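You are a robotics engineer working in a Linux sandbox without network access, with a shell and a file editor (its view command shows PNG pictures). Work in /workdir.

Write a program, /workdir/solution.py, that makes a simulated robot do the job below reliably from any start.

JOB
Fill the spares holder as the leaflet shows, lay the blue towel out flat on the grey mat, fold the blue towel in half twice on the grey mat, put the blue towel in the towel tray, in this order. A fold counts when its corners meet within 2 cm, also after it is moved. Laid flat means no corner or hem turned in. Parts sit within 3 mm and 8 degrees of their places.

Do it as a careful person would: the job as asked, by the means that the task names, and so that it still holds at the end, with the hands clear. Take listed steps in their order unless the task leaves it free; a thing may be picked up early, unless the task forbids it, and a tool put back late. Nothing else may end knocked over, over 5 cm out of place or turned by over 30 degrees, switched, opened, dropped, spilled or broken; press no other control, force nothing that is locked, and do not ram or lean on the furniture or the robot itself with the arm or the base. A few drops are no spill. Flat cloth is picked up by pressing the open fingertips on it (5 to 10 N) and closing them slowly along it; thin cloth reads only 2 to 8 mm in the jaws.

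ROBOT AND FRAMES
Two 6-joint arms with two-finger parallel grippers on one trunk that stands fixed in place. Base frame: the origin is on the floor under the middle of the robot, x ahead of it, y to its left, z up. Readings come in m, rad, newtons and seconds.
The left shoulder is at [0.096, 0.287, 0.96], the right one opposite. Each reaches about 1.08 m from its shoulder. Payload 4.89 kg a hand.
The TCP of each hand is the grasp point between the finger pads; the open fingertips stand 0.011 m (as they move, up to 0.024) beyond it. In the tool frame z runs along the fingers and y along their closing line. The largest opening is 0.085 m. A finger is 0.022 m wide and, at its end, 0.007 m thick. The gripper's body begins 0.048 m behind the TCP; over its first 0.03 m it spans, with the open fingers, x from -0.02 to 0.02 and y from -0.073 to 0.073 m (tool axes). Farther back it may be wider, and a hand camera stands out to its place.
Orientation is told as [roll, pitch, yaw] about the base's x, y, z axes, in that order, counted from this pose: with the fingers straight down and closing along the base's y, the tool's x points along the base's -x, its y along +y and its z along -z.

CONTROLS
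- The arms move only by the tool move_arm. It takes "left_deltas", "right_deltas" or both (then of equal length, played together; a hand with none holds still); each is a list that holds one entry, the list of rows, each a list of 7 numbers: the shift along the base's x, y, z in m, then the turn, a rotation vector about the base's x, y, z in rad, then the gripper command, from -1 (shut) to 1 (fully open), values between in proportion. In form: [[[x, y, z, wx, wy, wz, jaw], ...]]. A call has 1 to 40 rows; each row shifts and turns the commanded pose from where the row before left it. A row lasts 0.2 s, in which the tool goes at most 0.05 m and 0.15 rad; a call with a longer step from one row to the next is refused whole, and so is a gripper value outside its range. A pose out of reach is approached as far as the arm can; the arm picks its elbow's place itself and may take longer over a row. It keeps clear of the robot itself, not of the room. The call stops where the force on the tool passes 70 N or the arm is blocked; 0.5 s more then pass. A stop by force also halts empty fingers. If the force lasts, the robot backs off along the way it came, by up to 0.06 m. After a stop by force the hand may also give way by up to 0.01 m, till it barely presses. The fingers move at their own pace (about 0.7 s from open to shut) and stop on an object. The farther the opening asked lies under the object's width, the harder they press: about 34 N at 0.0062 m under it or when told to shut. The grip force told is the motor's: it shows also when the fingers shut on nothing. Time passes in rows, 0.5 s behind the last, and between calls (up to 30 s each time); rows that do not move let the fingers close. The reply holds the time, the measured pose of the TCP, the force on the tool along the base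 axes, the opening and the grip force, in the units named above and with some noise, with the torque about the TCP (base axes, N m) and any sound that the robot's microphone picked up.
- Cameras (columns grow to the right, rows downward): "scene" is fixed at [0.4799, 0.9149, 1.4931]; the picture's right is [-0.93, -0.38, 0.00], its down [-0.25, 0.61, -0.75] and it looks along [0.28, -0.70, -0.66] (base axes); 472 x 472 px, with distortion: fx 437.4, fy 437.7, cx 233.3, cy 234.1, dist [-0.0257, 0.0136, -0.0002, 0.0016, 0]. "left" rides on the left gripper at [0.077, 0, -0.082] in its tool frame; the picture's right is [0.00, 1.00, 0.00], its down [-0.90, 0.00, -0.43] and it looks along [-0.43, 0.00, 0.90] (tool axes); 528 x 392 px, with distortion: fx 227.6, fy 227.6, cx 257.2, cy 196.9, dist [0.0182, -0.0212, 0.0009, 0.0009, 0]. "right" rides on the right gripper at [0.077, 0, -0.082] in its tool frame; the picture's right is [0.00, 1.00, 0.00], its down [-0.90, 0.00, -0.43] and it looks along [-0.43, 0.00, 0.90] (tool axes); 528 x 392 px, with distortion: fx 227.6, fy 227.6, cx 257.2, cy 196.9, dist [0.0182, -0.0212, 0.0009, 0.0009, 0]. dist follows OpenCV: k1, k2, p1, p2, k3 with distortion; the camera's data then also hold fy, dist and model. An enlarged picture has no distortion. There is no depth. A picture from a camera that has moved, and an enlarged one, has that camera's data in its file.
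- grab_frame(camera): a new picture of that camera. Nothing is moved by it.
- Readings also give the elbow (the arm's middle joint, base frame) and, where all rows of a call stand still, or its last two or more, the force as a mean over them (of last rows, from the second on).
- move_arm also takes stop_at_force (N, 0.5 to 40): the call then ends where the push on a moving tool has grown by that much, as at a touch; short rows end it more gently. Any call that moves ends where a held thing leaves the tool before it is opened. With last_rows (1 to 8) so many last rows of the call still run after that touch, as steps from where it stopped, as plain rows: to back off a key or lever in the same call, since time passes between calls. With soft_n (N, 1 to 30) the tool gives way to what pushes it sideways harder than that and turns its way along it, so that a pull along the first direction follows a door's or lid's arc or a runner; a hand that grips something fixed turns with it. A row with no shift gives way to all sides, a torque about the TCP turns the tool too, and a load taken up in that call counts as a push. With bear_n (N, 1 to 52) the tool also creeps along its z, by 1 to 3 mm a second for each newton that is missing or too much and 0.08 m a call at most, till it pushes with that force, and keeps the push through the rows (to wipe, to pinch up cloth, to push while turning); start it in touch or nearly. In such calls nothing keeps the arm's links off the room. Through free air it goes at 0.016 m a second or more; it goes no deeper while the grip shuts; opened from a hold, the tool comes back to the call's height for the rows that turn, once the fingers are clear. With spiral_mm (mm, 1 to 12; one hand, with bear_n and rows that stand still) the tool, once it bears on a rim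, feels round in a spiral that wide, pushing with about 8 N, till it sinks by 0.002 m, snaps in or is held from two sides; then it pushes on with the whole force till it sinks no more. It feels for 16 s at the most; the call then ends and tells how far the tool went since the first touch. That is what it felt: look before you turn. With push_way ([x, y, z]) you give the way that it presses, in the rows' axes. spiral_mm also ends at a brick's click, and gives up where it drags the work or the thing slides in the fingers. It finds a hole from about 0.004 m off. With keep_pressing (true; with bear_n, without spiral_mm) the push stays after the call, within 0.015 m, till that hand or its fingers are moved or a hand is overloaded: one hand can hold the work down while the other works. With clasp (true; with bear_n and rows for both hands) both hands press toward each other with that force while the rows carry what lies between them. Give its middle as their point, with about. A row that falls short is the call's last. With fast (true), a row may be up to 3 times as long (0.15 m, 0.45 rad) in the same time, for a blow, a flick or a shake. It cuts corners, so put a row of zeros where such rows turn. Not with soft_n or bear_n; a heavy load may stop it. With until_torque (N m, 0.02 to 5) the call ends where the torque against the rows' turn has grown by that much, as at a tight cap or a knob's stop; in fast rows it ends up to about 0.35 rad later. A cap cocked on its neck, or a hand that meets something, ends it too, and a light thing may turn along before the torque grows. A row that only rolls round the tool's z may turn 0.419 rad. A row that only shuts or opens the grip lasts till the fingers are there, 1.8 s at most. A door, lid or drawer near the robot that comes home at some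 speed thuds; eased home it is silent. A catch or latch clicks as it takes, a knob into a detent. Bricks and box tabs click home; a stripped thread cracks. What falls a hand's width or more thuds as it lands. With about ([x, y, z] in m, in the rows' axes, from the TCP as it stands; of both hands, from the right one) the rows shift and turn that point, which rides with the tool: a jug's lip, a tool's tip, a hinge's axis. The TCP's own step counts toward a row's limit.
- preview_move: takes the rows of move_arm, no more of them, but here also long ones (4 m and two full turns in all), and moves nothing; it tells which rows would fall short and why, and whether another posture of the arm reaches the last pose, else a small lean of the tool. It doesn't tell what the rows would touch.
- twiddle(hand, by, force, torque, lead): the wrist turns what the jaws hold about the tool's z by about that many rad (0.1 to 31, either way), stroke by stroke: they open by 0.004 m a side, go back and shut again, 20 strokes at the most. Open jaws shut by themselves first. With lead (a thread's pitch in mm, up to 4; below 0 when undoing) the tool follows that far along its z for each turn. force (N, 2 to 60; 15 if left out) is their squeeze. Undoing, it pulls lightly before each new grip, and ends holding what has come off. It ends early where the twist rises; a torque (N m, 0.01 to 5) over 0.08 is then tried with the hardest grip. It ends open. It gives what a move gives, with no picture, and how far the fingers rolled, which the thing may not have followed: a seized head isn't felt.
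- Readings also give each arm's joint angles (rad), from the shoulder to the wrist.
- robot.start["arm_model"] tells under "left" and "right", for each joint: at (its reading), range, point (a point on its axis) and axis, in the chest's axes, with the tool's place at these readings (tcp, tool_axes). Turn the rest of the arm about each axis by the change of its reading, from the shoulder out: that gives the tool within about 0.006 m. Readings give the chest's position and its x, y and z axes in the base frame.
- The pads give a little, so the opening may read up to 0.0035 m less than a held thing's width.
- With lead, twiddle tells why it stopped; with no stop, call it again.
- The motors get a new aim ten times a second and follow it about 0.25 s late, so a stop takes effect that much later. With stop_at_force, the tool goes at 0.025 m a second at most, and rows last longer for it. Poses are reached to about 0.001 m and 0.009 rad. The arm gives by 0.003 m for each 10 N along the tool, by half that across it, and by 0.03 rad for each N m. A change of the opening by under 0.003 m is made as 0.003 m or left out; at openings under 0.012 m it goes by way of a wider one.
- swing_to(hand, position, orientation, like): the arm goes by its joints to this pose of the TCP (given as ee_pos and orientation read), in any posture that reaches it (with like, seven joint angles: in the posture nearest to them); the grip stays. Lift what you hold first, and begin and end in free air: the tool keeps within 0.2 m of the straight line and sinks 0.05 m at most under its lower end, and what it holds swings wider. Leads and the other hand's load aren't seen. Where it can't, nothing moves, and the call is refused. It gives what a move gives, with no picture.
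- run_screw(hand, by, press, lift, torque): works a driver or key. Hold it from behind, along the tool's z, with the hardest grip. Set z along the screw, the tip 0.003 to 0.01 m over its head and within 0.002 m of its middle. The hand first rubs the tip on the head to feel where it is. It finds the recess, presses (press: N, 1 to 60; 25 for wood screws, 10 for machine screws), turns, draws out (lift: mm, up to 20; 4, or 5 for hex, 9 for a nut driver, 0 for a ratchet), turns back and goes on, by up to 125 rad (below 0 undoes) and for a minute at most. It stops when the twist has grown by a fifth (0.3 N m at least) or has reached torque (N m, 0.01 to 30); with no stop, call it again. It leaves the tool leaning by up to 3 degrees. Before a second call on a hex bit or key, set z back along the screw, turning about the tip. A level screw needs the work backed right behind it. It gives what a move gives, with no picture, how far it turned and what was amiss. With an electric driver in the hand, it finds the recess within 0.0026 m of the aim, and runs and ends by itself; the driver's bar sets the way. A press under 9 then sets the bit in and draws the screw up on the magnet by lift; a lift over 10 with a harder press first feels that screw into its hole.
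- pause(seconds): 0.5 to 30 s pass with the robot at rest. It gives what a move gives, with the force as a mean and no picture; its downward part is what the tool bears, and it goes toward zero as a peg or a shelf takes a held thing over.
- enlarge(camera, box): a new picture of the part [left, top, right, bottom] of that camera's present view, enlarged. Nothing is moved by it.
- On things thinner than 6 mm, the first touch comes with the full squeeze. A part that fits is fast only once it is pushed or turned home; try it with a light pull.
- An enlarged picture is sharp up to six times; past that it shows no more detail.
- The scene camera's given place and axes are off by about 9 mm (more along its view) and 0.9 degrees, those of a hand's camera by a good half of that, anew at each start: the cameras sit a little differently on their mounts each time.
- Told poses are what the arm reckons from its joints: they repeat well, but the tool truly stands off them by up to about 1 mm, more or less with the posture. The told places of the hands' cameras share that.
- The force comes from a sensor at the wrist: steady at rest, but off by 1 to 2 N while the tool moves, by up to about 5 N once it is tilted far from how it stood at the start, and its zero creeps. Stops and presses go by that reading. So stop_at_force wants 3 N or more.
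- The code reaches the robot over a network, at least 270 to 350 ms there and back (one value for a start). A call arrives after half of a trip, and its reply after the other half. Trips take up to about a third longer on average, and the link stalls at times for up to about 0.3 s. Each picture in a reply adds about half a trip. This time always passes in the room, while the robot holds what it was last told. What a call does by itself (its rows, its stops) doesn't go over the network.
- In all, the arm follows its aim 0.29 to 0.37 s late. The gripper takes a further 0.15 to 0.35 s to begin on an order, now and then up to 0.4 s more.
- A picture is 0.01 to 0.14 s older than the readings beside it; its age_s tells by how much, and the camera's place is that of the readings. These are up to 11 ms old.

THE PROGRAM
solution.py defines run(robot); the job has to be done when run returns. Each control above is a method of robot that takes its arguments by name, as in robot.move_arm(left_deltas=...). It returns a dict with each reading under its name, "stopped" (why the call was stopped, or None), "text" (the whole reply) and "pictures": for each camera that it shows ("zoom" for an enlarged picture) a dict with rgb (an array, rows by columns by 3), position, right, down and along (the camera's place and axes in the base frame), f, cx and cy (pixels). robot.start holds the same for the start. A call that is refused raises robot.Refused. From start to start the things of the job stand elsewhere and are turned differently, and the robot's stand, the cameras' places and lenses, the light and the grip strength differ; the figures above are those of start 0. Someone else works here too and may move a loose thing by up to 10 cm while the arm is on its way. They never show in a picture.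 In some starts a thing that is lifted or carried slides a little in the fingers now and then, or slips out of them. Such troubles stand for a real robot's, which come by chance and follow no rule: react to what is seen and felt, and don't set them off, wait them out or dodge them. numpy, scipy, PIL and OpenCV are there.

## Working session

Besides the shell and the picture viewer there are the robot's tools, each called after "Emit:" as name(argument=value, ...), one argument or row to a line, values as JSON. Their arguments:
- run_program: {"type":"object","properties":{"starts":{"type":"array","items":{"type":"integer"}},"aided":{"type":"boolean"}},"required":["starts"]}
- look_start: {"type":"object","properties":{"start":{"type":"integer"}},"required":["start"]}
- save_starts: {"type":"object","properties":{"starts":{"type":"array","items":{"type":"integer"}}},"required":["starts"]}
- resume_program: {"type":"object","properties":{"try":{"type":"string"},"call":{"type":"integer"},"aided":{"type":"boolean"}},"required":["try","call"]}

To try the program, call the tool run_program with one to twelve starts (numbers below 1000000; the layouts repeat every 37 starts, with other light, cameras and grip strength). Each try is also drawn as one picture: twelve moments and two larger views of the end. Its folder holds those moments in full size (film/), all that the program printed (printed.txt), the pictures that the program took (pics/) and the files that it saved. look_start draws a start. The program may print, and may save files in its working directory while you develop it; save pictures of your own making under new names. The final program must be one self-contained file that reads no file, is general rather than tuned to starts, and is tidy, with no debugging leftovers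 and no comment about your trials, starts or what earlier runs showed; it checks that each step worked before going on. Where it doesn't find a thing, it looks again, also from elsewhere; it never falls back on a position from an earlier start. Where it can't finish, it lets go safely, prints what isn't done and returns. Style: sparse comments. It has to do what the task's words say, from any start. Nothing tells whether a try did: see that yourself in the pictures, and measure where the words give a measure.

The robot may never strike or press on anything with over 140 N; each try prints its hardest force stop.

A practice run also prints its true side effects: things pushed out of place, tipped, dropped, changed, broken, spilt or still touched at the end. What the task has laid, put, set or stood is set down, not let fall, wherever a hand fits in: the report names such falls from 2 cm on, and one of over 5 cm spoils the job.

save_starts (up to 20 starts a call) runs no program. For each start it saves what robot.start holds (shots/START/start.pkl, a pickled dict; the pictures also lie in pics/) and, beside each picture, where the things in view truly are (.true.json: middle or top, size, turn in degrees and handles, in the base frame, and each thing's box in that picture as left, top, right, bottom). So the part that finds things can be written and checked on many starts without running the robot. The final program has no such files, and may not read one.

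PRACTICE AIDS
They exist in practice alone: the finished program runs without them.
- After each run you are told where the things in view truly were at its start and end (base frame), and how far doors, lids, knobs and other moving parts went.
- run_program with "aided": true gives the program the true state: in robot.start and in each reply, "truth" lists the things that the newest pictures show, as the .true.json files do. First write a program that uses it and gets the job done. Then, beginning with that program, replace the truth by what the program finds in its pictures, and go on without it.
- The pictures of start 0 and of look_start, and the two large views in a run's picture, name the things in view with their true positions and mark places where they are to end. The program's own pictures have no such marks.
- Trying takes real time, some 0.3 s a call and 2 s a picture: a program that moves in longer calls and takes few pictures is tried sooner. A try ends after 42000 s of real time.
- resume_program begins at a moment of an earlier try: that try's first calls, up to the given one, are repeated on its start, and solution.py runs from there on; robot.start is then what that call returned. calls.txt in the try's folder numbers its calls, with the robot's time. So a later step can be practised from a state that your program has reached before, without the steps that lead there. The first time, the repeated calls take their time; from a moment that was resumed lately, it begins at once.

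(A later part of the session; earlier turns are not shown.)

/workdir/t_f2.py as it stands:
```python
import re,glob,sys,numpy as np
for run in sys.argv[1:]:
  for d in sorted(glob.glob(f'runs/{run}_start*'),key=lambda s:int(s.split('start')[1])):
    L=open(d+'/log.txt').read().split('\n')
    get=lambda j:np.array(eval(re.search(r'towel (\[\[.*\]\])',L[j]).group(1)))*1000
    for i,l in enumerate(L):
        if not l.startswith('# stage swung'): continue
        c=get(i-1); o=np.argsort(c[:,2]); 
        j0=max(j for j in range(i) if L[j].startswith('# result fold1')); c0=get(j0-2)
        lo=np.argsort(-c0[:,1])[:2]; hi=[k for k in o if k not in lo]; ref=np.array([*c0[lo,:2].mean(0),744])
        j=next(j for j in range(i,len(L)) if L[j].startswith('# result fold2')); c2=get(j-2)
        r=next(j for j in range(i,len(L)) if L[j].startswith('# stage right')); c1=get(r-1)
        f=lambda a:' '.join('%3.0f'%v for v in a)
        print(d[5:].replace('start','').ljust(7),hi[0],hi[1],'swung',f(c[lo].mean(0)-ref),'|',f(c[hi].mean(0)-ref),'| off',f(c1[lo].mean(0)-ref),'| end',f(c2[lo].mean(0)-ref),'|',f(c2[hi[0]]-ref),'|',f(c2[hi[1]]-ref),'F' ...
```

```bash
cd /workdir && wc -l src/*.py && python3 res.py 033
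```

```text
  307 src/10_core.py
  172 src/20_sight.py
  463 src/30_parts.py
  541 src/40_cloth.py
  170 src/50_fold.py
   13 src/90_main.py
   45 src/base0.py
  105 src/dev.py
 1816 total
== 2 (1399s): L344 .98 1.00 T F.0 
   f1@224 7,8 162x289/520 (23,19) | f2@254 16 141x165/258 (1,2) | tr@270 14 144x164/247 (9,10)
== 3 (1383s): L374 1.00 1.00 T F.0 
   f1@223 2,9 163x285/525 (3,3) (9,1) | f2@257 9 139x164/254 (8,5) | tr@273 15 140x163/252 (4,1)
== 6 (1403s): <33 in the fingers> L339 .96 .99 T F.0 
   f1@233 8,13 160x296/507 (2,2) (1,1) | f2@267 17 143x166/250 (12,9) | tr@283 21 149x166/267 (20,1)
== 7 (1386s): L355 .97 .99 T F.0 
   f1@222 18,25 164x295/519 (26,21) | f2@252 44 152x170/269 (31,27) | tr@268 43 157x172/289
== 8 (1367s): L366 .97 .99 T F.0 
   f1@219 2,4 162x288/524 (5,4) (3,1) | f2@253 14 138x169/254 (6,4) | tr@269 20 145x163/260 (1,2)
== 10 (1382s): L358 .99 .99 T F.0 
   f1@216 2,6 163x284/523 (2,2) (5,1) | f2@250 10 143x164/259 (4,5) | tr@266 9 142x167/255 (9,1)
== 11 (1400s): L337 .97 .99 T F.0 
   f1@223 3,7 162x286/522 (2,8) (3,2) | f2@257 9 139x167/256 (3,7) | tr@273 10 142x163/255 (7,1)
== 20 (1401s): L348 .98 .99 T F.0 
   f1@221 14,17 158x294/518 (20,15) | f2@251 22 141x166/257 (6,12) | tr@267 22 143x173/274 (23,20)
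== 21 (1415s): <29 where it was> L350 .98 .99 T F.0 
   f1@235 7,12 162x286/521 (2,6) (2,1) | f2@269 5 139x166/252 (3,6) | tr@285 10 139x168/257 (1,2)
== 22 (1387s): L358 .98 .99 T F.0 
   f1@225 6,10 162x288/518 (3,4) (3,1) | f2@259 11 138x167/252 (7,8) | tr@275 16 140x165/256 (1,3)
== 23 (1355s): L362 .98 .99 T F.0 
   f1@216 15,22 160x294/516 (1,3) (1,1) | f2@250 27 141x169/257 (6,10) | tr@266 22 143x164/261 (21,1)
== 24 (1559s): L327 L365 .97 .98 T F.0 
   f1@241 10,17 162x286/520 (1,7) (7,1) | f2@275 13 138x166/249 (8,11) | tr@291 13 140x163/253 (7,2)
```

```bash
cd /workdir && python3 t_f1.py 033; python3 t_f2.py 033
```

```text
033_2   L314/318 2130 pinch l  -1/23 r  -1/19 ['0.0024', '0.0019'] Fx [-0.4, -0.3] Fz [5.9, 5.9] | far-near: left way   6 line   4  right way   4 line  -6 z [  4   3  -8 -10]
033_3   L312/318 2130 pinch l  -0/23 r  -1/21 ['0.0023', '0.0021'] Fx [-1.7, -2.6] Fz [7.5, 4.9] | far-near: left way   0 line   1  right way   4 line  -6 z [  3   1  -5 -10]
033_6   L315/318 2130 pinch l   0/34 r  -0/32 ['0.0025', '0.0025'] Fx [-1.6, -1.1] Fz [5.8, 5.9] | far-near: left way  -1 line  -8  right way   1 line -13 z [ 3  1 -4 -7]
033_7   L315/316 2130 pinch l  -2/32 r  -2/31 ['0.0021', '0.0021'] Fx [-1.4, 0.3] Fz [6.4, 5.1] | far-near: left way -21 line -14  right way   4 line -17 z [ 3  3 -3 -5]
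033_8   L314/317 2130 pinch l   1/22 r   2/19 ['0.0023', '0.0027'] Fx [-2.3, -1.1] Fz [7.2, 5.2] | far-near: left way   4 line   2  right way   1 line  -2 z [ 2  1 -6 -7]
033_10  L317/319 2130 pinch l   1/32 r  -1/31 ['0.002', '0.0023'] Fx [1.1, -1.4] Fz [5.8, 5.6] | far-near: left way   1 line  -1  right way   1 line  -6 z [ 3  1 -7 -9]
033_11  L313/315 2130 pinch l  -2/24 r   1/20 ['0.0027', '0.0027'] Fx [0.7, 0.6] Fz [5.7, 5.3] | far-near: left way  -2 line  -1  right way   2 line  -6 z [ 3  1 -5 -7]
033_20  L315/315 2130 pinch l   2/30 r  -1/31 ['0.0023', '0.0023'] Fx [-1.0, -1.3] Fz [7.2, 5.7] | far-near: left way -15 line  -9  right way   2 line -12 z [  1   1  -5 -11]
033_21  L315/316 2130 pinch l  -1/29 r  -1/33 ['0.0019', '0.0019'] Fx [-0.6, -0.9] Fz [6.0, 4.7] | far-near: left way  -1 line   1  right way   1 line -10 z [  8   1  -6 -12]
033_22  L316/316 2130 pinch l  -1/23 r  -1/20 ['0.0024', '0.0024'] Fx [1.1, -0.8] Fz [5.1, 5.8] | far-near: left way   2 line   2  right way   1 line  -8 z [  6   1  -7 -14]
033_23  L316/318 2130 pinch l  -1/33 r  -2/31 ['0.0024', '0.002'] Fx [-0.4, -0.6] Fz [6.3, 6.7] | far-near: left way   6 line -16  right way   3 line -14 z [14  1 -3 -7]
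033_24  L313/317 0312 pinch l  -2/23 r  -1/21 ['0.0021', '0.0021'] Fx [2.0, 1.4] Fz [6.2, 5.5] | far-near: left way  -1 line   4  right way   4 line  -8 z [ 17   1  -6 -11]
033_2   3 0 swung   0  -0   4 |  -4  -7  46 | off   0  -0   2 | end   6   8   2 |  -6   5   8 |  -0   5   8 F [-0.5, 1.7, -0.7] 0.0019
033_3   3 0 swung   0   0   2 |  -2 -12  46 | off   0   0   2 | end  -0   0   2 |  -6   0   6 |  -2  -2   9 F [-2.2, -3.0, -0.9] 0.0021
033_6   3 0 swung   0   5   2 |  -2 -10  44 | off   0   5   2 | end   0   5   2 | -12   4   3 |  -3   8   7 F [-2.1, 2.3, 0.5] 0.0025
033_7   3 0 swung   0   0   2 | -20 -13  42 | off   0   0   2 | end   0   0   3 | -30  -6   1 | -22  -4   8 F [-3.2, -0.9, -0.4] 0.0021
033_8   3 0 swung   0   0   2 |  -2 -10  46 | off   0   0   2 | end   0   0   2 |  -4   2   5 |  -5  -2  13 F [0.0, 0.0, -1.9] 0.0017
033_10  3 0 swung   0  -3   2 |   0 -12  46 | off   0  -2   2 | end   1  -2   2 |   0   6   5 |   3   6   6 F [0.7, -0.4, -1.6] 0.0031
033_11  3 0 swung   0  -0   2 |   2 -12  46 | off   0  -0   2 | end   0   0   2 |   0   8   2 |   0   6   9 F [-1.0, -6.9, -0.1] 0.0015
033_20  3 0 swung  -0   2   2 | -11 -11  44 | off  -0   2   2 | end  -0   2   2 | -14   4   1 |  -6  10   6 F [0.9, -0.2, -0.8] 0.002
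033_21  3 0 swung   0   0   4 |   2 -10  47 | off   0   0   4 | end   0   0   3 |   0   2   6 |   2   2   7 F [1.3, -2.1, -0.7] 0.0019
033_22  3 0 swung   0   0   4 |  -0 -12  46 | off   0   0   4 | end   0   0   2 |  -4   2   4 |  -2  -1  11 F [2.3, -2.6, -2.1] 0.002
033_23  3 0 swung   0   0   6 |   6   0  44 | off   0   1   6 | end  -0   0   2 |  -4  12   4 |   4  15   9 F [0.6, -0.1, -0.1] 0.0016
033_24  1 2 swung   1  -0   9 |   3  -8  44 | off   1  -0   9 | end   0   2   4 |   3   7   9 |   9   7  11 F [2.0, -2.5, 0.8] 0.0016
```

```bash
cd /workdir && cat src/50_fold.py src/90_main.py
```

```text
ASLANT = -np.pi / 4
TWO_LAYERS = 0.00205


class Folding(Spreading):
    """Folds the flat towel twice and brings it to the tray."""

    def scoop(self, edge, into, yaw, depth):
        """The right hand sweeps a folded edge up from the mat, with all its layers."""
        for _ in range(2):
            self.gather({"right": (edge, into, yaw)}, depth, depth + 0.015, 0.11)
            if "right" in self.holding:
                return
        raise Trouble("the towel's folded edge would not be picked up")

    def first_fold(self, shape, overhang=0.02, inset=0.022, slide=0.055):
        """Lift the towel by its middle line, so that the halves fall together, and lay it down aslant.

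        Its nearest corner then stands out over the table's edge, where both layers can be taken at once.
        """
        arms, corners = self.arms, shape.named(shape.hem_crossings())
        ends = {h: (corners["near", h] + corners["far", h]) / 2 for h in HANDS}
        line = unit(ends["left"] - ends["right"])
        grips = {h: (xy + line * (line @ (shape.nearest(xy) - xy) - SIDE[h] * inset), bearing(-SIDE[h] * line)) for h, xy in ends.items()}
        arms.move({h: arms.tips(h, xy, self.mat_z + 0.12, yaw) for h, (xy, yaw) in grips.items()})
        self.pinch(grips)
        span = distance(grips["left"][0], grips["right"][0]) + 0.004
        drop = TOWEL[int(span + 2 * inset < 0.298)] / 2 - 0.015
        way = heading(ASLANT)
        middle = across(way) * (span / 2 + inset - 0.002) + way * drop
        middle = np.array([self.bench.edge - overhang + middle[0], self.mat[1] - 0.015 + (drop - 0.015) / 2 * way[1]])
        goals = {h: middle + SIDE[h] * across(way) * span / 2 for h in HANDS}
        run, high = drop + slide, self.mat_z + drop + 0.02
        self.carry({**{h: arms.tips(h, xy + SIDE[h] * line * 0.002, high) for h, (xy, _) in grips.items()}, "step": 0.025},
                   *({h: arms.tips(h, middle - part * run * way + SIDE[h] * across(heading(part * ASLANT)) * span / 2, high, part * ASLANT - SIDE[h] * np.pi / 2)
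                      for h in HANDS} for part in (0.33, 0.67, 1)))
        self.note("stage", "hung")
        self.lay(goals, way, run, drop, low=0.006)
        self.note("stage", "laid")

        def at(on, height):
            return {**{h: arms.tips(h, xy + on * way, self.mat_z + height, width=PINCH) for h, xy in goals.items()}, "step": 0.012}

        arms.move({h + "_width": PINCH for h in HANDS})
        self.holding.clear()
        arms.move(at(0.008, 0.016), at(0.04, 0.014), {**at(0.04, 0.004), "rows": 3}, {**at(0.04, 0.07), "step": 0.035})

    def second_fold(self, shape, strict, depth=0.028):
        """The left hand takes the overhanging corners and the right hand the crease, and they swing that end over."""
        arms = self.arms
        corner, target = shape.tip(np.array([-1.0, 0])), shape.tip(np.array([0, 1.0]))
        crossings = shape.hem_crossings()
        near, far = crossings[np.argmin(crossings[:, 1])], crossings[np.argmax(crossings[:, 0])]
        line, way = unit(far - near), unit(near - corner)
        self.note("overhang", (self.bench.edge - corner[0]) * 1000, np.degrees(bearing(line)), np.degrees(bearing(way)))
        arms.move({"right": self.bench.aside("right")})
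        self.clamp({"left": corner[1]})
        if strict and arms.width("left") < TWO_LAYERS:
            raise Trouble("only one layer is in the left hand")
        held = fingertips(arms.aim["left"])[:2]
        crease, yaw = near - 0.02 * way, bearing(way) + np.pi
        arms.move({"right": arms.tips("right", crease + 0.05 * way, self.mat_z + 0.12, yaw)})
        self.scoop(crease, across(way), yaw, depth)
        starts = {h: fingertips(arms.aim[h])[:2] for h in HANDS}
        inset = distance(held, corner)
        goals = {"left": target + inset * unit(unit(far - target) + unit(corner - target)) + 0.004 * way,
                 "right": far - 0.02 * unit(far - target) - depth * line}
        poses = (((1.0, -0.25), -1.3), ((0.6, -0.55), -0.8), ((0.3, -0.7), -0.4), ((0, -0.8), 0), ((0, -0.8), 0), ((0, -0.8), 0))
        arc = ((0.15, 0.04), (0.35, 0.08), (0.55, 0.085), (0.8, 0.035), (0.92, 0.008), (1, 0))
        for_each = []
        for (part, height), (lean, yaw) in zip(arc, poses):
            xy = {h: starts[h] + part * (goals[h] - starts[h]) for h in HANDS}
            for_each.append({"left": arms.tips("left", xy["left"], self.mat_z + 0.007 + max(height, 0.02), yaw, np.array(lean)),
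                             "right": arms.tips("right", xy["right"], self.mat_z + 0.011 + height), "step": 0.02})
        self.carry(*for_each)
        self.note("stage", "swung")
        self.wipe_out({"right": line}, depth, self.mat_z + 0.008)
        arms.move({"right": shifted(arms.aim["right"], (0, -0.15), 0.05)}, {"right": self.bench.aside("right")})
        self.note("stage", "right off")
        opened = shifted(arms.aim["left"], (0, -0.005), 0.005)
        arms.move({"left": opened, "left_width": 0.014, "rows": 5}, {"left": shifted(opened, (0, inset + 0.014), -0.008), "step": 0.008},
                  {"left": shifted(opened, (-0.02, inset + 0.016), 0.1)})
        self.holding.clear()
        self.note("stage", "fold2")
        pat = self.touching("left", target - [0, 0.017], self.mat_z + 0.008, 0.0, 0.014)
        arms.move({"left": raised(pat, 0.09)}, {"left": raised(pat, 0.025)}, {"left": pat, "step": 0.007})
        arms.move({"left": pat, "rows": 8}, bear_n=6)
        arms.move({"left": raised(pat, 0.02), "step": 0.007}, {"left": raised(pat, 0.1)})

    def find_tray(self):
        grid = Grid(self.mat + [0.12, -0.38], np.array([0.26, 0.3]), 0.002)
        for offset in ((-0.02, -0.33), (0.02, -0.42), (-0.08, -0.25)):
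            view = self.look_from("right", offset, 0.3)
            middle, score = find_rectangle([view], grid, self.table_z + TRAY_RIM, TRAY)
            self.note("tray", middle, score)
            if score > 0.4:
                return middle
        raise Trouble("the tray was not found")

    def to_tray(self, shape, tray, depth=0.04):
        """Draw the folded towel by its closed corner over the rim, so that it keeps its shape."""
        arms, closed = self.arms, shape.tip(np.array([0, -1.0]))
        into = shape.inward(closed, 0.08)
        diagonal = shape.tip(np.array([0, 1.0])) - closed
        way = -heading(bearing(diagonal) - ASLANT)
        closed, into, yaw = self.look_at_tips({"right": (closed, into, bearing(into) - np.pi / 2)})["right"]
        self.scoop(closed, into, yaw, depth)
        start, goal = closed + into * depth, tray + way * (np.hypot(*TOWEL) / 4 - 0.012 - depth)
        bend, yaw = goal - 0.2 * way, arms.aim["right"][3]
        path = ((start + 0.06 * unit(bend - start), 0.05, 0.3), (bend, 0.075, 0.8), (goal - 0.12 * way, 0.065, 1), (goal - 0.03 * way, 0.03, 1), (goal, 0.02, 1))
        self.carry(*({"right": arms.tips("right", xy, self.table_z + height, yaw - part * ASLANT), "step": 0.025} for xy, height, part in path))
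        self.wipe_out({"right": way}, depth - 0.008, self.table_z + 0.013)

    def corner_gap(self, tip, out):
        """How far apart the layers' corners stand at a tip that points this way, seen from above and aslant."""
        arms, gaps = self.arms, []
        hand = "left" if tip[1] > 0.12 else "right"
        for back, height in ((0.01, 0.12), (0.16, 0.07)):
            p = arms.tips(hand, tip + [CAMERA_PLACE[0] - back, 0], self.mat_z + height, 0.0)
            arms.move({hand: p, hand + "_width": FULL_OPEN, OTHER[hand]: self.bench.aside(OTHER[hand])})
            shape = self.close_up(hand, tip, 90)
            ends = [shape and shape.tip(heading(bearing(out) + turn), tip) for turn in (-0.45, 0.45)]
            if any(end is None for end in ends):
                return np.inf
            sight = unit(p[:3] + axes_of(p) @ CAMERA_PLACE - [*tip, self.mat_z])
            gaps.append(np.linalg.norm(np.cross(np.append(ends[0] - ends[1], 0), sight)))
        self.note("gap", np.round(np.array(gaps) * 1000), "@", tip, out)
        return max(gaps)

    def check_fold(self, shape, folds, outs, strict):
        """Whether the corners meet that point these ways; a towel of the wrong size never passes."""
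        sizes = [np.sort(np.divide(TOWEL, halves)) for halves in (((1, 2), (2, 1)) if folds == 1 else ((2, 2),))]
        excess = min((shape.size() - size for size in sizes), key=lambda e: np.abs(e).max())
        self.note("box", shape.size() * 1000, shape.share)
        if excess.min() < -0.02 or excess.max() > 0.035 or abs(shape.share * 2 ** folds - 1.04) > 0.15:
            raise Trouble("the towel is out of its folds")
        tidy = excess.min() > -0.008 and excess.max() < 0.022 and shape.share * 2 ** folds < 1.11
        tidy = tidy and all(self.corner_gap(shape.tip(out), out) < 0.017 for out in map(unit, outs))
        if strict and not tidy:
            raise Trouble("the towel's corners don't meet")
        return tidy

    def fold_and_stow(self, tries=4):
        """Returns the steps that are left undone."""
        for tries_left in reversed(range(tries)):
            shape = self.lay_flat()
            if shape is None:
                return STEPS[1:]
            try:
                self.first_fold(shape)
                shape = self.survey(x=-0.22)
                self.note("result", "fold1", [shape.tip(np.array(w)) for w in ([-1., 0], [0, 1.])])
                self.check_fold(shape, 1, ((0, 1), (-1, 0)), tries_left)
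                self.second_fold(shape, tries_left)
                tray = self.tray = self.find_tray()
                shape = self.survey(y=0.0)
                self.note("result", "fold2", [shape.tip(np.array([0, 1.]))])
                self.check_fold(shape, 2, ((0, 1),), tries_left)
                self.to_tray(shape, tray)
                shape = self.survey(x=-0.02, y=-0.33)
                self.note("result", "tray", [tray])
                self.note("centre", (shape.middle - tray) * 1000, np.abs(shape.outline - tray).max(0) * 1000)
                if (np.abs(shape.outline - tray) > TRAY / 2 + 0.006).any():
                    raise Trouble("the towel is not wholly in the tray")
                return [] if self.check_fold(shape, 2, ((-1, 1),), tries_left) else STEPS[2:3]
            except Trouble as trouble:
                self.recover(trouble)
        return STEPS[2:]


def run(robot):
    arms, undone = Arms(robot), STEPS
    try:
        bench = Bench(arms)
        HolderWork(arms, bench).fill()
        undone = STEPS[1:]
        undone = Folding(arms, bench).fold_and_stow()
    except (Trouble, robot.Refused) as trouble:
        print(f"Stopping, because {trouble}.")
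    arms.withdraw()
    print(f"Not done: {'; '.join(undone)}." if undone else "The job is done.")
```

```bash
cd /workdir && cat src/10_core.py src/20_sight.py
```

```text
import contextlib
import itertools
from collections import namedtuple

import cv2
import numpy as np
from scipy import ndimage
from scipy.optimize import least_squares
from scipy.spatial.transform import Rotation

STEPS = ["fill the spares holder", "lay the towel out flat", "fold the towel in half twice", "put the towel in the tray"]
HANDS = ("left", "right")
SIDE = {"left": 1.0, "right": -1.0}
OTHER = {"left": "right", "right": "left"}
TOOL_DOWN = np.diag([-1.0, 1.0, -1.0])
UP = np.array([0.0, 0.0, 1.0])
FULL_OPEN = 0.085
CAMERA_PLACE = np.array([0.077, 0, -0.082])
CAMERA_AXES = np.array([[0, 1, 0], [-0.903, 0, -0.43], [-0.43, 0, 0.903]])


class Trouble(Exception):
    """A step did not work out."""


def unit(v):
    v = np.asarray(v, float)
    return v / max(np.linalg.norm(v), 1e-9)


def heading(angle):
    return np.array([np.cos(angle), np.sin(angle)])


def bearing(v):
    return float(np.arctan2(v[1], v[0]))


def across(v):
    return np.array([-v[1], v[0]])


def wrap(angle, period=2 * np.pi):
    return (angle + period / 2) % period - period / 2


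def distance(a, b):
    return float(np.linalg.norm(np.subtract(a, b)))


def pose(xy, z, yaw=0.0, lean=(0.0, 0.0)):
    """x, y, z, yaw, and the horizontal way in which the fingers lean (rad)."""
    return np.array([xy[0], xy[1], z, yaw, lean[0], lean[1]], float)


def turn_of(p):
    return Rotation.from_rotvec([p[5], -p[4], 0]) * Rotation.from_rotvec([0, 0, p[3]])


def axes_of(p):
    return turn_of(p).as_matrix() @ TOOL_DOWN


def tip_length(width):
    """How far the fingertips stand beyond the TCP at this opening."""
    return float(np.interp(width, [0, 0.02, 0.043, 0.065, 0.085], [0.024, 0.0236, 0.0215, 0.0175, 0.011]))


def raised(p, dz):
    return p + np.array([0, 0, dz, 0, 0, 0])


def shifted(p, xy, dz=0.0):
    return p + np.array([xy[0], xy[1], dz, 0, 0, 0])


def fingertips(p, width=0.0):
    return p[:3] + axes_of(p)[:, 2] * tip_length(width)


def tip_pose(xy, z, yaw, lean, width):
    """The pose with the fingertips at xy and their lowest edge at z."""
    p = pose(xy, z, yaw, lean)
    axes = axes_of(p)
    p[:3] -= axes[:, 2] * tip_length(width)
    p[2] += abs(axes[2, 0]) * 0.011 + abs(axes[2, 1]) * (width / 2 + 0.007)
    return p


class Arms:
    """Both arms: straight moves through poses, reach, and pictures."""

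    def __init__(self, robot):
        self.robot = robot
        self.reading = robot.start
        self.aim = {h: np.zeros(6) for h in HANDS}
        self.opening = {h: min(robot.start[h + "_gripper_width"], FULL_OPEN) for h in HANDS}
        chest = np.array(robot.start["chest position"])
        self.root = {h: chest + robot.start["arm_model"][h]["point"][0] for h in HANDS}
        self.mount = {h: np.zeros(6) for h in HANDS}
        self.sync()

    def measured(self, hand):
        turn = Rotation.from_euler("xyz", self.reading[hand + "_orientation"])
        fingers = turn.apply([0, 0, -1])
        lean = unit(fingers[:2]) * np.arccos(np.clip(-fingers[2], -1, 1))
        yaw = (Rotation.from_rotvec([lean[1], -lean[0], 0]).inv() * turn).as_rotvec()[2]
        yaw = self.aim[hand][3] + wrap(yaw - self.aim[hand][3])
        return np.array([*self.reading[hand + "_ee_pos"], yaw, *lean])

    def sync(self, hands=HANDS):
        for h in hands:
            self.aim[h] = self.measured(h)

    def width(self, hand):
        return self.reading[hand + "_gripper_width"]

    def force(self, hand):
        return np.array(self.reading[hand + "_ft_force"], float)

    def wrist(self, hand, p):
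        """The wrist's first joint as seen from the arm's root, and the way in which the arm points."""
        fingers = axes_of(p)[:, 2]
        wrist = p[:3] - 0.242 * fingers - self.root[hand]
        offset = np.arcsin(min(1.0, 0.134 / np.hypot(*wrist[:2])))
        out = np.append(heading(bearing(wrist) + SIDE[hand] * offset), 0)
        return wrist - 0.1 * unit(np.cross(fingers, np.cross(UP, out))), out

    def spare_reach(self, hand, p):
        """Metres by which the arm could still stretch in pose p."""
        wrist, out = self.wrist(hand, p)
        return 0.817 - float(np.hypot(wrist @ out, wrist[2]))

    def elbow(self, hand, p):
        wrist, out = self.wrist(hand, p)
        stretch = np.hypot(wrist @ out, wrist[2])
        rise = np.arctan2(wrist[2], wrist @ out) + np.arccos(min((stretch ** 2 + 0.027) / (0.85 * stretch), 1))
        return 0.425 * (np.cos(rise) * out + np.sin(rise) * UP)

    def spare_bend(self, hand, p):
        """The angle by which the wrist could still bend up in pose p."""
        wrist, out = self.wrist(hand, p)
        forearm, fingers = wrist - self.elbow(hand, p), axes_of(p)[:, 2]
        return 3.19 + np.arctan2(forearm[2], forearm @ out) - np.arctan2(fingers @ out, -fingers[2])

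    def balls(self, hand, p, width):
        """Rows of x, y, z and radius that cover the arm from the elbow on."""
        (wrist, out), elbow = self.wrist(hand, p), self.elbow(hand, p)
        aside = SIDE[hand] * np.cross(UP, out)
        arm = [*(elbow - k * aside for k in (0.08, 0.16)), *np.linspace(elbow, wrist + 0.127 * aside, 7), *(wrist + k * aside for k in (-0.02, 0.05, 0.15))]
        tool = [(0, 0, -back, 0.047) for back in (0.12, 0.16, 0.2, 0.24, 0.27)] + [(*CAMERA_PLACE, 0.035)]
        tool += [(0, side * (width / 2 + y), z, r) for side in (1, -1) for y, z, r in ((0.003, 0.01, 0.014), (0.012, -0.025, 0.02))]
        tool += [(0, side * (0.035 + width / 6), -0.065, 0.027) for side in (1, -1)]
        tool = np.array(tool)
        return np.r_[np.c_[arm + self.root[hand], [0.053] * len(arm)], np.c_[p[:3] + tool[:, :3] @ axes_of(p).T, tool[:, 3]]]

    def clearance(self, poses, widths):
        a, b = (self.balls(h, poses[h], widths[h]) for h in HANDS)
        return float((np.linalg.norm(a[:, None, :3] - b[:, :3], axis=-1) - a[:, 3:] - b[:, 3]).min())

    def outward(self, hand, xy):
        return unit(np.asarray(xy)[:2] - self.root[hand][:2])

    def tips(self, hand, xy, z, yaw=None, lean=(0.0, 0.0), width=0.0, way=None):
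        """The pose with the fingertips at xy and their lowest edge at z, leaning on as the reach needs."""
        yaw = self.aim[hand][3] if yaw is None else yaw
        way = self.outward(hand, xy) if way is None else way
        for extra in np.arange(0, 1.2, 0.02):
            p = tip_pose(xy, z, yaw, lean + way * extra, width)
            if self.spare_reach(hand, raised(p, 0.015)) > 0.016:
                return p
        raise Trouble(f"the {hand} hand can't reach {np.round(xy, 2)}")

    def above(self, hand, p, dz):
        tips = fingertips(p)
        return self.tips(hand, tips[:2], tips[2] + dz, p[3], p[4:])

    def rows(self, legs):
        """The rows for these legs; refuses those that would bring the arms against each other."""
        rows = {h: [] for h in HANDS if any(h in leg or h + "_width" in leg for leg in legs)}
        aim, opening = dict(self.aim), dict(self.opening)
        least = min(self.clearance(aim, opening) - 0.002, 0.0)
        for leg in legs:
            goal = {h: leg.get(h, aim[h]) for h in HANDS}
            width = {h: leg.get(h + "_width", opening[h]) for h in HANDS}
            count = leg.get("rows", 1)
            for h in rows:
                change = goal[h] - aim[h]
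                turn = abs(change[3]) + np.hypot(*change[4:])
                count = max(count, np.linalg.norm(change[:3]) / leg.get("step", 0.048), turn / 0.145)
            for left in range(int(np.ceil(count - 1e-6)), 0, -1):
                for h in rows:
                    step = (goal[h] - aim[h]) / left
                    turn = (turn_of(aim[h] + step) * turn_of(aim[h]).inv()).as_rotvec()
                    aim[h] = aim[h] + step
                    opening[h] = opening[h] + (width[h] - opening[h]) / left if leg.get("gently") else width[h]
                    rows[h].append([float(v) for v in (*step[:3], *turn, np.clip(2 * opening[h] / FULL_OPEN - 1, -1, 1))])
                if self.clearance(aim, opening) < least:
                    raise Trouble("the hands would get in each other's way")
        self.aim, self.opening = aim, opening
        return rows

    def move(self, *legs, **options):
        """Each leg is a dict of goal poses and widths. Returns why it stopped, or None."""
        rows = self.rows(legs)
        count = len(next(iter(rows.values())))
        for first in range(0, count, 40):
            deltas = {h + "_deltas": [r[first:first + 40]] for h, r in rows.items()}
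            try:
                self.reading = self.robot.move_arm(**deltas, **options)
                stopped = self.reading["stopped"]
            except self.robot.Refused as refusal:
                stopped = f"refused: {refusal}"
            if not stopped and "approached as far as" in self.reading["text"]:
                stopped = "out of reach"
            if stopped:
                self.sync(rows)
                return stopped
        for h in rows:
            free = np.linalg.norm(self.force(h)) < 3.5
            if "bear_n" in options or (free and distance(self.measured(h)[:3], self.aim[h][:3]) > 0.002):
                self.sync([h])
        return None

    def withdraw(self):
        """Open both hands and bring them up and back, clear of the work."""
        self.move({h + "_width": max(self.opening[h], self.width(h) + 0.012, 0.03) for h in HANDS})
        with contextlib.suppress(Trouble):
            self.move({h: self.above(h, self.aim[h], 0.06) for h in HANDS}, {h: pose((0.52, SIDE[h] * 0.36), 1.06) for h in HANDS})

    def look_at(self, hand, point, half):
        """An enlarged picture that reaches half pixels to each side of the point."""
        p = self.measured(hand)
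        local = CAMERA_AXES @ (axes_of(p).T @ (point - p[:3]) - CAMERA_PLACE)
        u, v = local[:2] / local[2] * 228 + [262, 196]
        left, top = np.clip(u - half, 0, 527 - 2 * half), np.clip(v - 0.75 * half, 0, 391 - 1.5 * half)
        return self.look(hand, [left, top, left + 2 * half, top + 1.5 * half])

    def look(self, camera, box=None):
        if box is None:
            picture = self.robot.grab_frame(camera=camera)["pictures"][camera]
        else:
            picture = self.robot.enlarge(camera=camera, box=[int(v) for v in box])["pictures"]["zoom"]
        return View(picture, self.mount.get(camera))


class View:
    """A picture with its camera; mount is the camera's error in its own axes (shift, turn)."""

    def __init__(self, picture, mount=None):
        self.rgb = np.asarray(picture["rgb"], np.uint8)
        self.told_place = np.array(picture["position"], float)
        told = np.array([picture[k] for k in ("right", "down", "along")], float).T
        self.told_axes = Rotation.from_matrix(told).as_matrix()
        f = picture["f"]
        self.matrix = np.array([[f, 0, picture["cx"]], [0, picture.get("fy", f), picture["cy"]], [0, 0, 1]])
        self.dist = np.array(picture.get("dist", np.zeros(5)), float)
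        self.set_mount(np.zeros(6) if mount is None else mount)

    def set_mount(self, mount):
        self.place = self.told_place + self.told_axes @ mount[:3]
        self.axes = self.told_axes @ Rotation.from_rotvec(mount[3:]).as_matrix()

    def project(self, points):
        local = (np.asarray(points, float) - self.place) @ self.axes
        depth = np.maximum(local[..., 2], 1e-3)
        x, y = local[..., 0] / depth, local[..., 1] / depth
        k1, k2, p1, p2, _ = self.dist
        r2 = np.minimum(x * x + y * y, 2.6)
        gain = 1 + k1 * r2 + k2 * r2 * r2
        u = x * gain + 2 * p1 * x * y + p2 * (r2 + 2 * x * x)
        v = y * gain + 2 * p2 * x * y + p1 * (r2 + 2 * y * y)
        return np.stack([u, v], -1) * self.matrix[[0, 1], [0, 1]] + self.matrix[:2, 2]

    def rays(self, pixels):
        pixels = np.asarray(pixels, float)
        flat = cv2.undistortPoints(pixels.reshape(-1, 1, 2), self.matrix, self.dist).reshape(-1, 2)
        return (np.c_[flat, np.ones(len(flat))] @ self.axes.T).reshape(*pixels.shape[:-1], 3)

    def on_level(self, pixels, z):
        rays = self.rays(pixels)
        return (self.place + rays * ((z - self.place[2]) / rays[..., 2:]))[..., :2]

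    def plan(self, grid, z, image=None):
        """The picture as seen from straight above at height z."""
        pixels = self.project(grid.points(z)).astype(np.float32)
        return cv2.remap(self.rgb if image is None else image, pixels, None, cv2.INTER_LINEAR)


class Grid:
    """A map of the table: rows run toward the robot, columns to its right."""

    def __init__(self, middle, half, cell):
        self.cell = cell
        self.origin = np.asarray(middle, float)[:2] + half
        self.shape = tuple(int(n) for n in np.round(2 * np.broadcast_to(half, 2) / cell) + 1)

    def points(self, z):
        rows, columns = np.indices(self.shape)
        xy = self.place(np.stack([columns, rows], -1))
        return np.dstack([xy, np.full(self.shape, z)])

    def place(self, pixels):
        return self.origin - np.asarray(pixels, float)[..., ::-1] * self.cell

    def pixel(self, xy):
        return ((self.origin - np.asarray(xy, float)[..., :2]) / self.cell)[..., ::-1]


USUAL_TABLE_HEIGHT = 0.74
MAT = 0.39
MAT_THICKNESS = 0.004
EDGING = 0.004
TRAY = np.array([0.226, 0.236])
TRAY_RIM = 0.03


def shares(rgb, blur=0.7):
    """Red, green and blue relative to their mean, and that mean."""
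    f = cv2.GaussianBlur(rgb.astype(np.float32), (0, 0), blur)
    mean = f.mean(-1)
    return (f + 4) / (mean[..., None] + 4), mean


def greenness(rgb):
    share, _ = shares(rgb, 1.0)
    return share[..., 1] - np.maximum(share[..., 0], share[..., 2])


def clear_of_fingers(view, points):
    """Which points lie in the picture and aren't hidden by the open gripper."""
    local = (points - view.place) @ view.axes
    u, v = np.moveaxis(local[..., :2] / np.maximum(local[..., 2:], 1e-3), -1, 0)
    pixels = view.project(points)
    inside = np.all((pixels > 1) & (pixels < np.array(view.rgb.shape[1::-1]) - 2), -1)
    return inside & (local[..., 2] > 0.02) & ((v < 0.13) | (abs(u) < 0.24) & (v < 0.55))


def find_rectangle(views, grid, z, size, near=None):
    """Middle of the grey rectangle of this size that has the green table round it, and how well it fits."""
    total, seen = np.zeros(grid.shape), np.zeros(grid.shape)
    for view in views:
        clear = clear_of_fingers(view, grid.points(z))
        total += clear * np.clip((greenness(view.plan(grid, z)) - 0.07) / 0.04, -1, 1)
        seen += clear
    green = total / np.maximum(seen, 1)

    def summed(margin):
        cells = np.round((size + 2 * margin) / grid.cell).astype(int) | 1
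        return ndimage.uniform_filter(green, cells, mode="constant") * cells.prod(), cells.prod()

    (outer, n_outer), (edge, n_edge), (inner, n_inner) = summed(0.014), summed(0), summed(-0.014)
    score = ((outer - edge) / (n_outer - n_edge) - (edge - inner) / (n_edge - n_inner) - inner / n_inner) / 3
    best = np.unravel_index(np.argmax(score), score.shape)
    return grid.place(best[::-1]), score[best]


def speckle_matches(views, grid, z, search):
    """Pixels at which two views show the same patch of the mat."""
    half, plans = 24, []
    for view in views:
        grey = view.plan(grid, z).astype(np.float32).mean(-1)
        points = grid.points(z)
        clear = clear_of_fingers(view, points) & (np.linalg.norm(points - view.place, axis=-1) < 0.5)
        band = cv2.GaussianBlur(grey, (0, 0), 1.2) - cv2.GaussianBlur(grey, (0, 0), 5)
        plans.append((np.clip(band, -8, 8), ndimage.minimum_filter(clear, 2 * half + 9)))
    matches, reach = [], half + search
    for row in range(reach, grid.shape[0] - reach, 36):
        for column in range(reach, grid.shape[1] - reach, 36):
            for i, j in itertools.combinations([k for k, plan in enumerate(plans) if plan[1][row, column]], 2):
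                patch = plans[i][0][row - half:row + half + 1, column - half:column + half + 1]
                area = plans[j][0][row - reach:row + reach + 1, column - reach:column + reach + 1]
                score = cv2.matchTemplate(area, patch, cv2.TM_CCOEFF_NORMED)
                r, c = np.unravel_index(np.argmax(score), score.shape)
                if score[r, c] > 0.55 and 0 < min(r, c) and max(r, c) < 2 * search:
                    shift = np.array([c + peak_offset(score[r, c - 1:c + 2]), r + peak_offset(score[r - 1:r + 2, c])]) - search
                    ends = grid.place([(column, row), (column, row) + shift])
                    matches.append((i, j, *(views[k].project([*xy, z]) for k, xy in zip((i, j), ends))))
    return matches


def peak_offset(three):
    a, b, c = three
    return 0.5 * (a - c) / min(a - 2 * b + c, -1e-9)


def fit_mounts(shots, mat, z):
    """How each hand camera sits on its mount, from views of the mat's speckles at height z."""
    views = [view for _, view in shots]
    grid = Grid(mat, MAT / 2 - 0.006, 0.001)
    spread = np.tile([0.005] * 3 + [0.01] * 3, 2)
    mounts = np.zeros(12)

    def mount(values):
        for hand, view in shots:
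            view.set_mount(values[:6] if hand == "left" else values[6:])

    for search in (22, 4):
        matches = speckle_matches(views, grid, z, search)
        if len(matches) < 40:
            raise Trouble("too little of the mat was seen to set up the cameras")
        owners = np.array([m[:2] for m in matches])
        pixels = np.array([m[2:] for m in matches])

        def misfit(values):
            mount(values)
            places = np.zeros(pixels.shape)
            for k in np.unique(owners):
                places[owners == k] = views[k].on_level(pixels[owners == k], z)
            return np.r_[(places[:, 0] - places[:, 1]).ravel() / 0.0005, values / spread]

        fit = least_squares(misfit, mounts, x_scale=spread, loss="soft_l1" if search > 4 else "cauchy")
        mounts = fit.x
        mount(mounts)
    return {"left": mounts[:6], "right": mounts[6:]}, 0.0005 * np.median(abs(fit.fun)), len(matches)


class Bench:
    """The table and the mat; finding them also sets up the hand cameras."""

    def __init__(self, arms):
        self.arms = arms
        self.set_height(USUAL_TABLE_HEIGHT)
        self.find_mat()
        self.feel_height()
        self.set_up_cameras()

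    def set_height(self, table_z):
        self.table_z, self.mat_z = table_z, table_z + MAT_THICKNESS

    def floor(self, xy):
        return np.where(np.abs(xy[..., :2] - self.mat).max(-1) < MAT / 2, self.mat_z, self.table_z)

    def aside(self, hand):
        return pose([0.58, self.mat[1] + SIDE[hand] * 0.36], self.table_z + 0.3)

    def find_mat(self):
        arms = self.arms
        for x, y, lean in ((0.66, 0.2, 0.15), (0.6, 0.3, 0.25), (0.74, 0.15, 0.1)):
            arms.move({**{h: pose((x, SIDE[h] * y), self.table_z + 0.34, 0, (lean, 0)) for h in HANDS}, **{h + "_width": FULL_OPEN for h in HANDS}})
            self.first_shots = [(h, arms.look(h)) for h in HANDS]
            self.mat, score = self.mat_in(self.first_shots)
            if score > 0.45:
                return
        raise Trouble("the grey mat was not found")

    def mat_in(self, shots):
        return find_rectangle([view for _, view in shots], Grid((0.85, 0), np.array([0.45, 0.55]), 0.002), self.mat_z, np.array([MAT, MAT]))

    def near_edge(self):
        """The x at which the table ends on the robot's side."""
        grid = Grid(self.mat - [MAT / 2 + 0.06, 0], np.array([0.055, 0.15]), 0.001)
        green = np.mean([np.median(greenness(view.plan(grid, self.table_z)), axis=1) for _, view in self.first_shots], axis=0)
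        row = np.argmax(green)
        row += np.argmax(green[row:] < green.max() / 2)
        return grid.place((0, row))[0] - EDGING

    def feel_height(self):
        arms = self.arms
        spots = {h: arms.tips(h, self.mat + [-0.1, SIDE[h] * 0.11], self.mat_z + 0.012, 0) for h in HANDS}
        arms.move({**{h: raised(p, 0.1) for h, p in spots.items()}, **{h + "_width": 0.0 for h in HANDS}}, {**spots, "step": 0.03})
        arms.move({**spots, "rows": 14}, bear_n=5)
        heights = [fingertips(arms.measured(h))[2] for h in HANDS if arms.force(h)[2] > 3]
        if heights:
            self.set_height(np.mean(heights) + 0.0002 - MAT_THICKNESS)
        arms.move({h: raised(p, 0.1) for h, p in spots.items()})

    def set_up_cameras(self):
        arms, shots = self.arms, list(self.first_shots)
        for yaw, height, lean, x in ((1.4, 0.21, 0.0, -0.08), (0.0, 0.14, 0.4, -0.02), (-1.4, 0.21, 0.0, -0.08), (-2.8, 0.16, 0.0, -0.04)):
            leg = {h: pose(self.mat + [x, SIDE[h] * 0.19], self.table_z + height, SIDE[h] * yaw, (lean, 0)) for h in HANDS}
            arms.move({**leg, **{h + "_width": FULL_OPEN for h in HANDS}})
            shots += [(h, arms.look(h)) for h in HANDS]
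        arms.mount = fit_mounts(shots, self.mat, self.mat_z)[0]
        self.mat = self.mat_in(self.first_shots)[0]
        self.edge = self.near_edge()
        grid = Grid(self.mat, MAT / 2 - 0.02, 0.004)
        self.grey = {h: np.median(view.plan(grid, self.mat_z)[clear_of_fingers(view, grid.points(self.mat_z))], 0) for h, view in self.first_shots}
        arms.move({h: self.aside(h) for h in HANDS})
```

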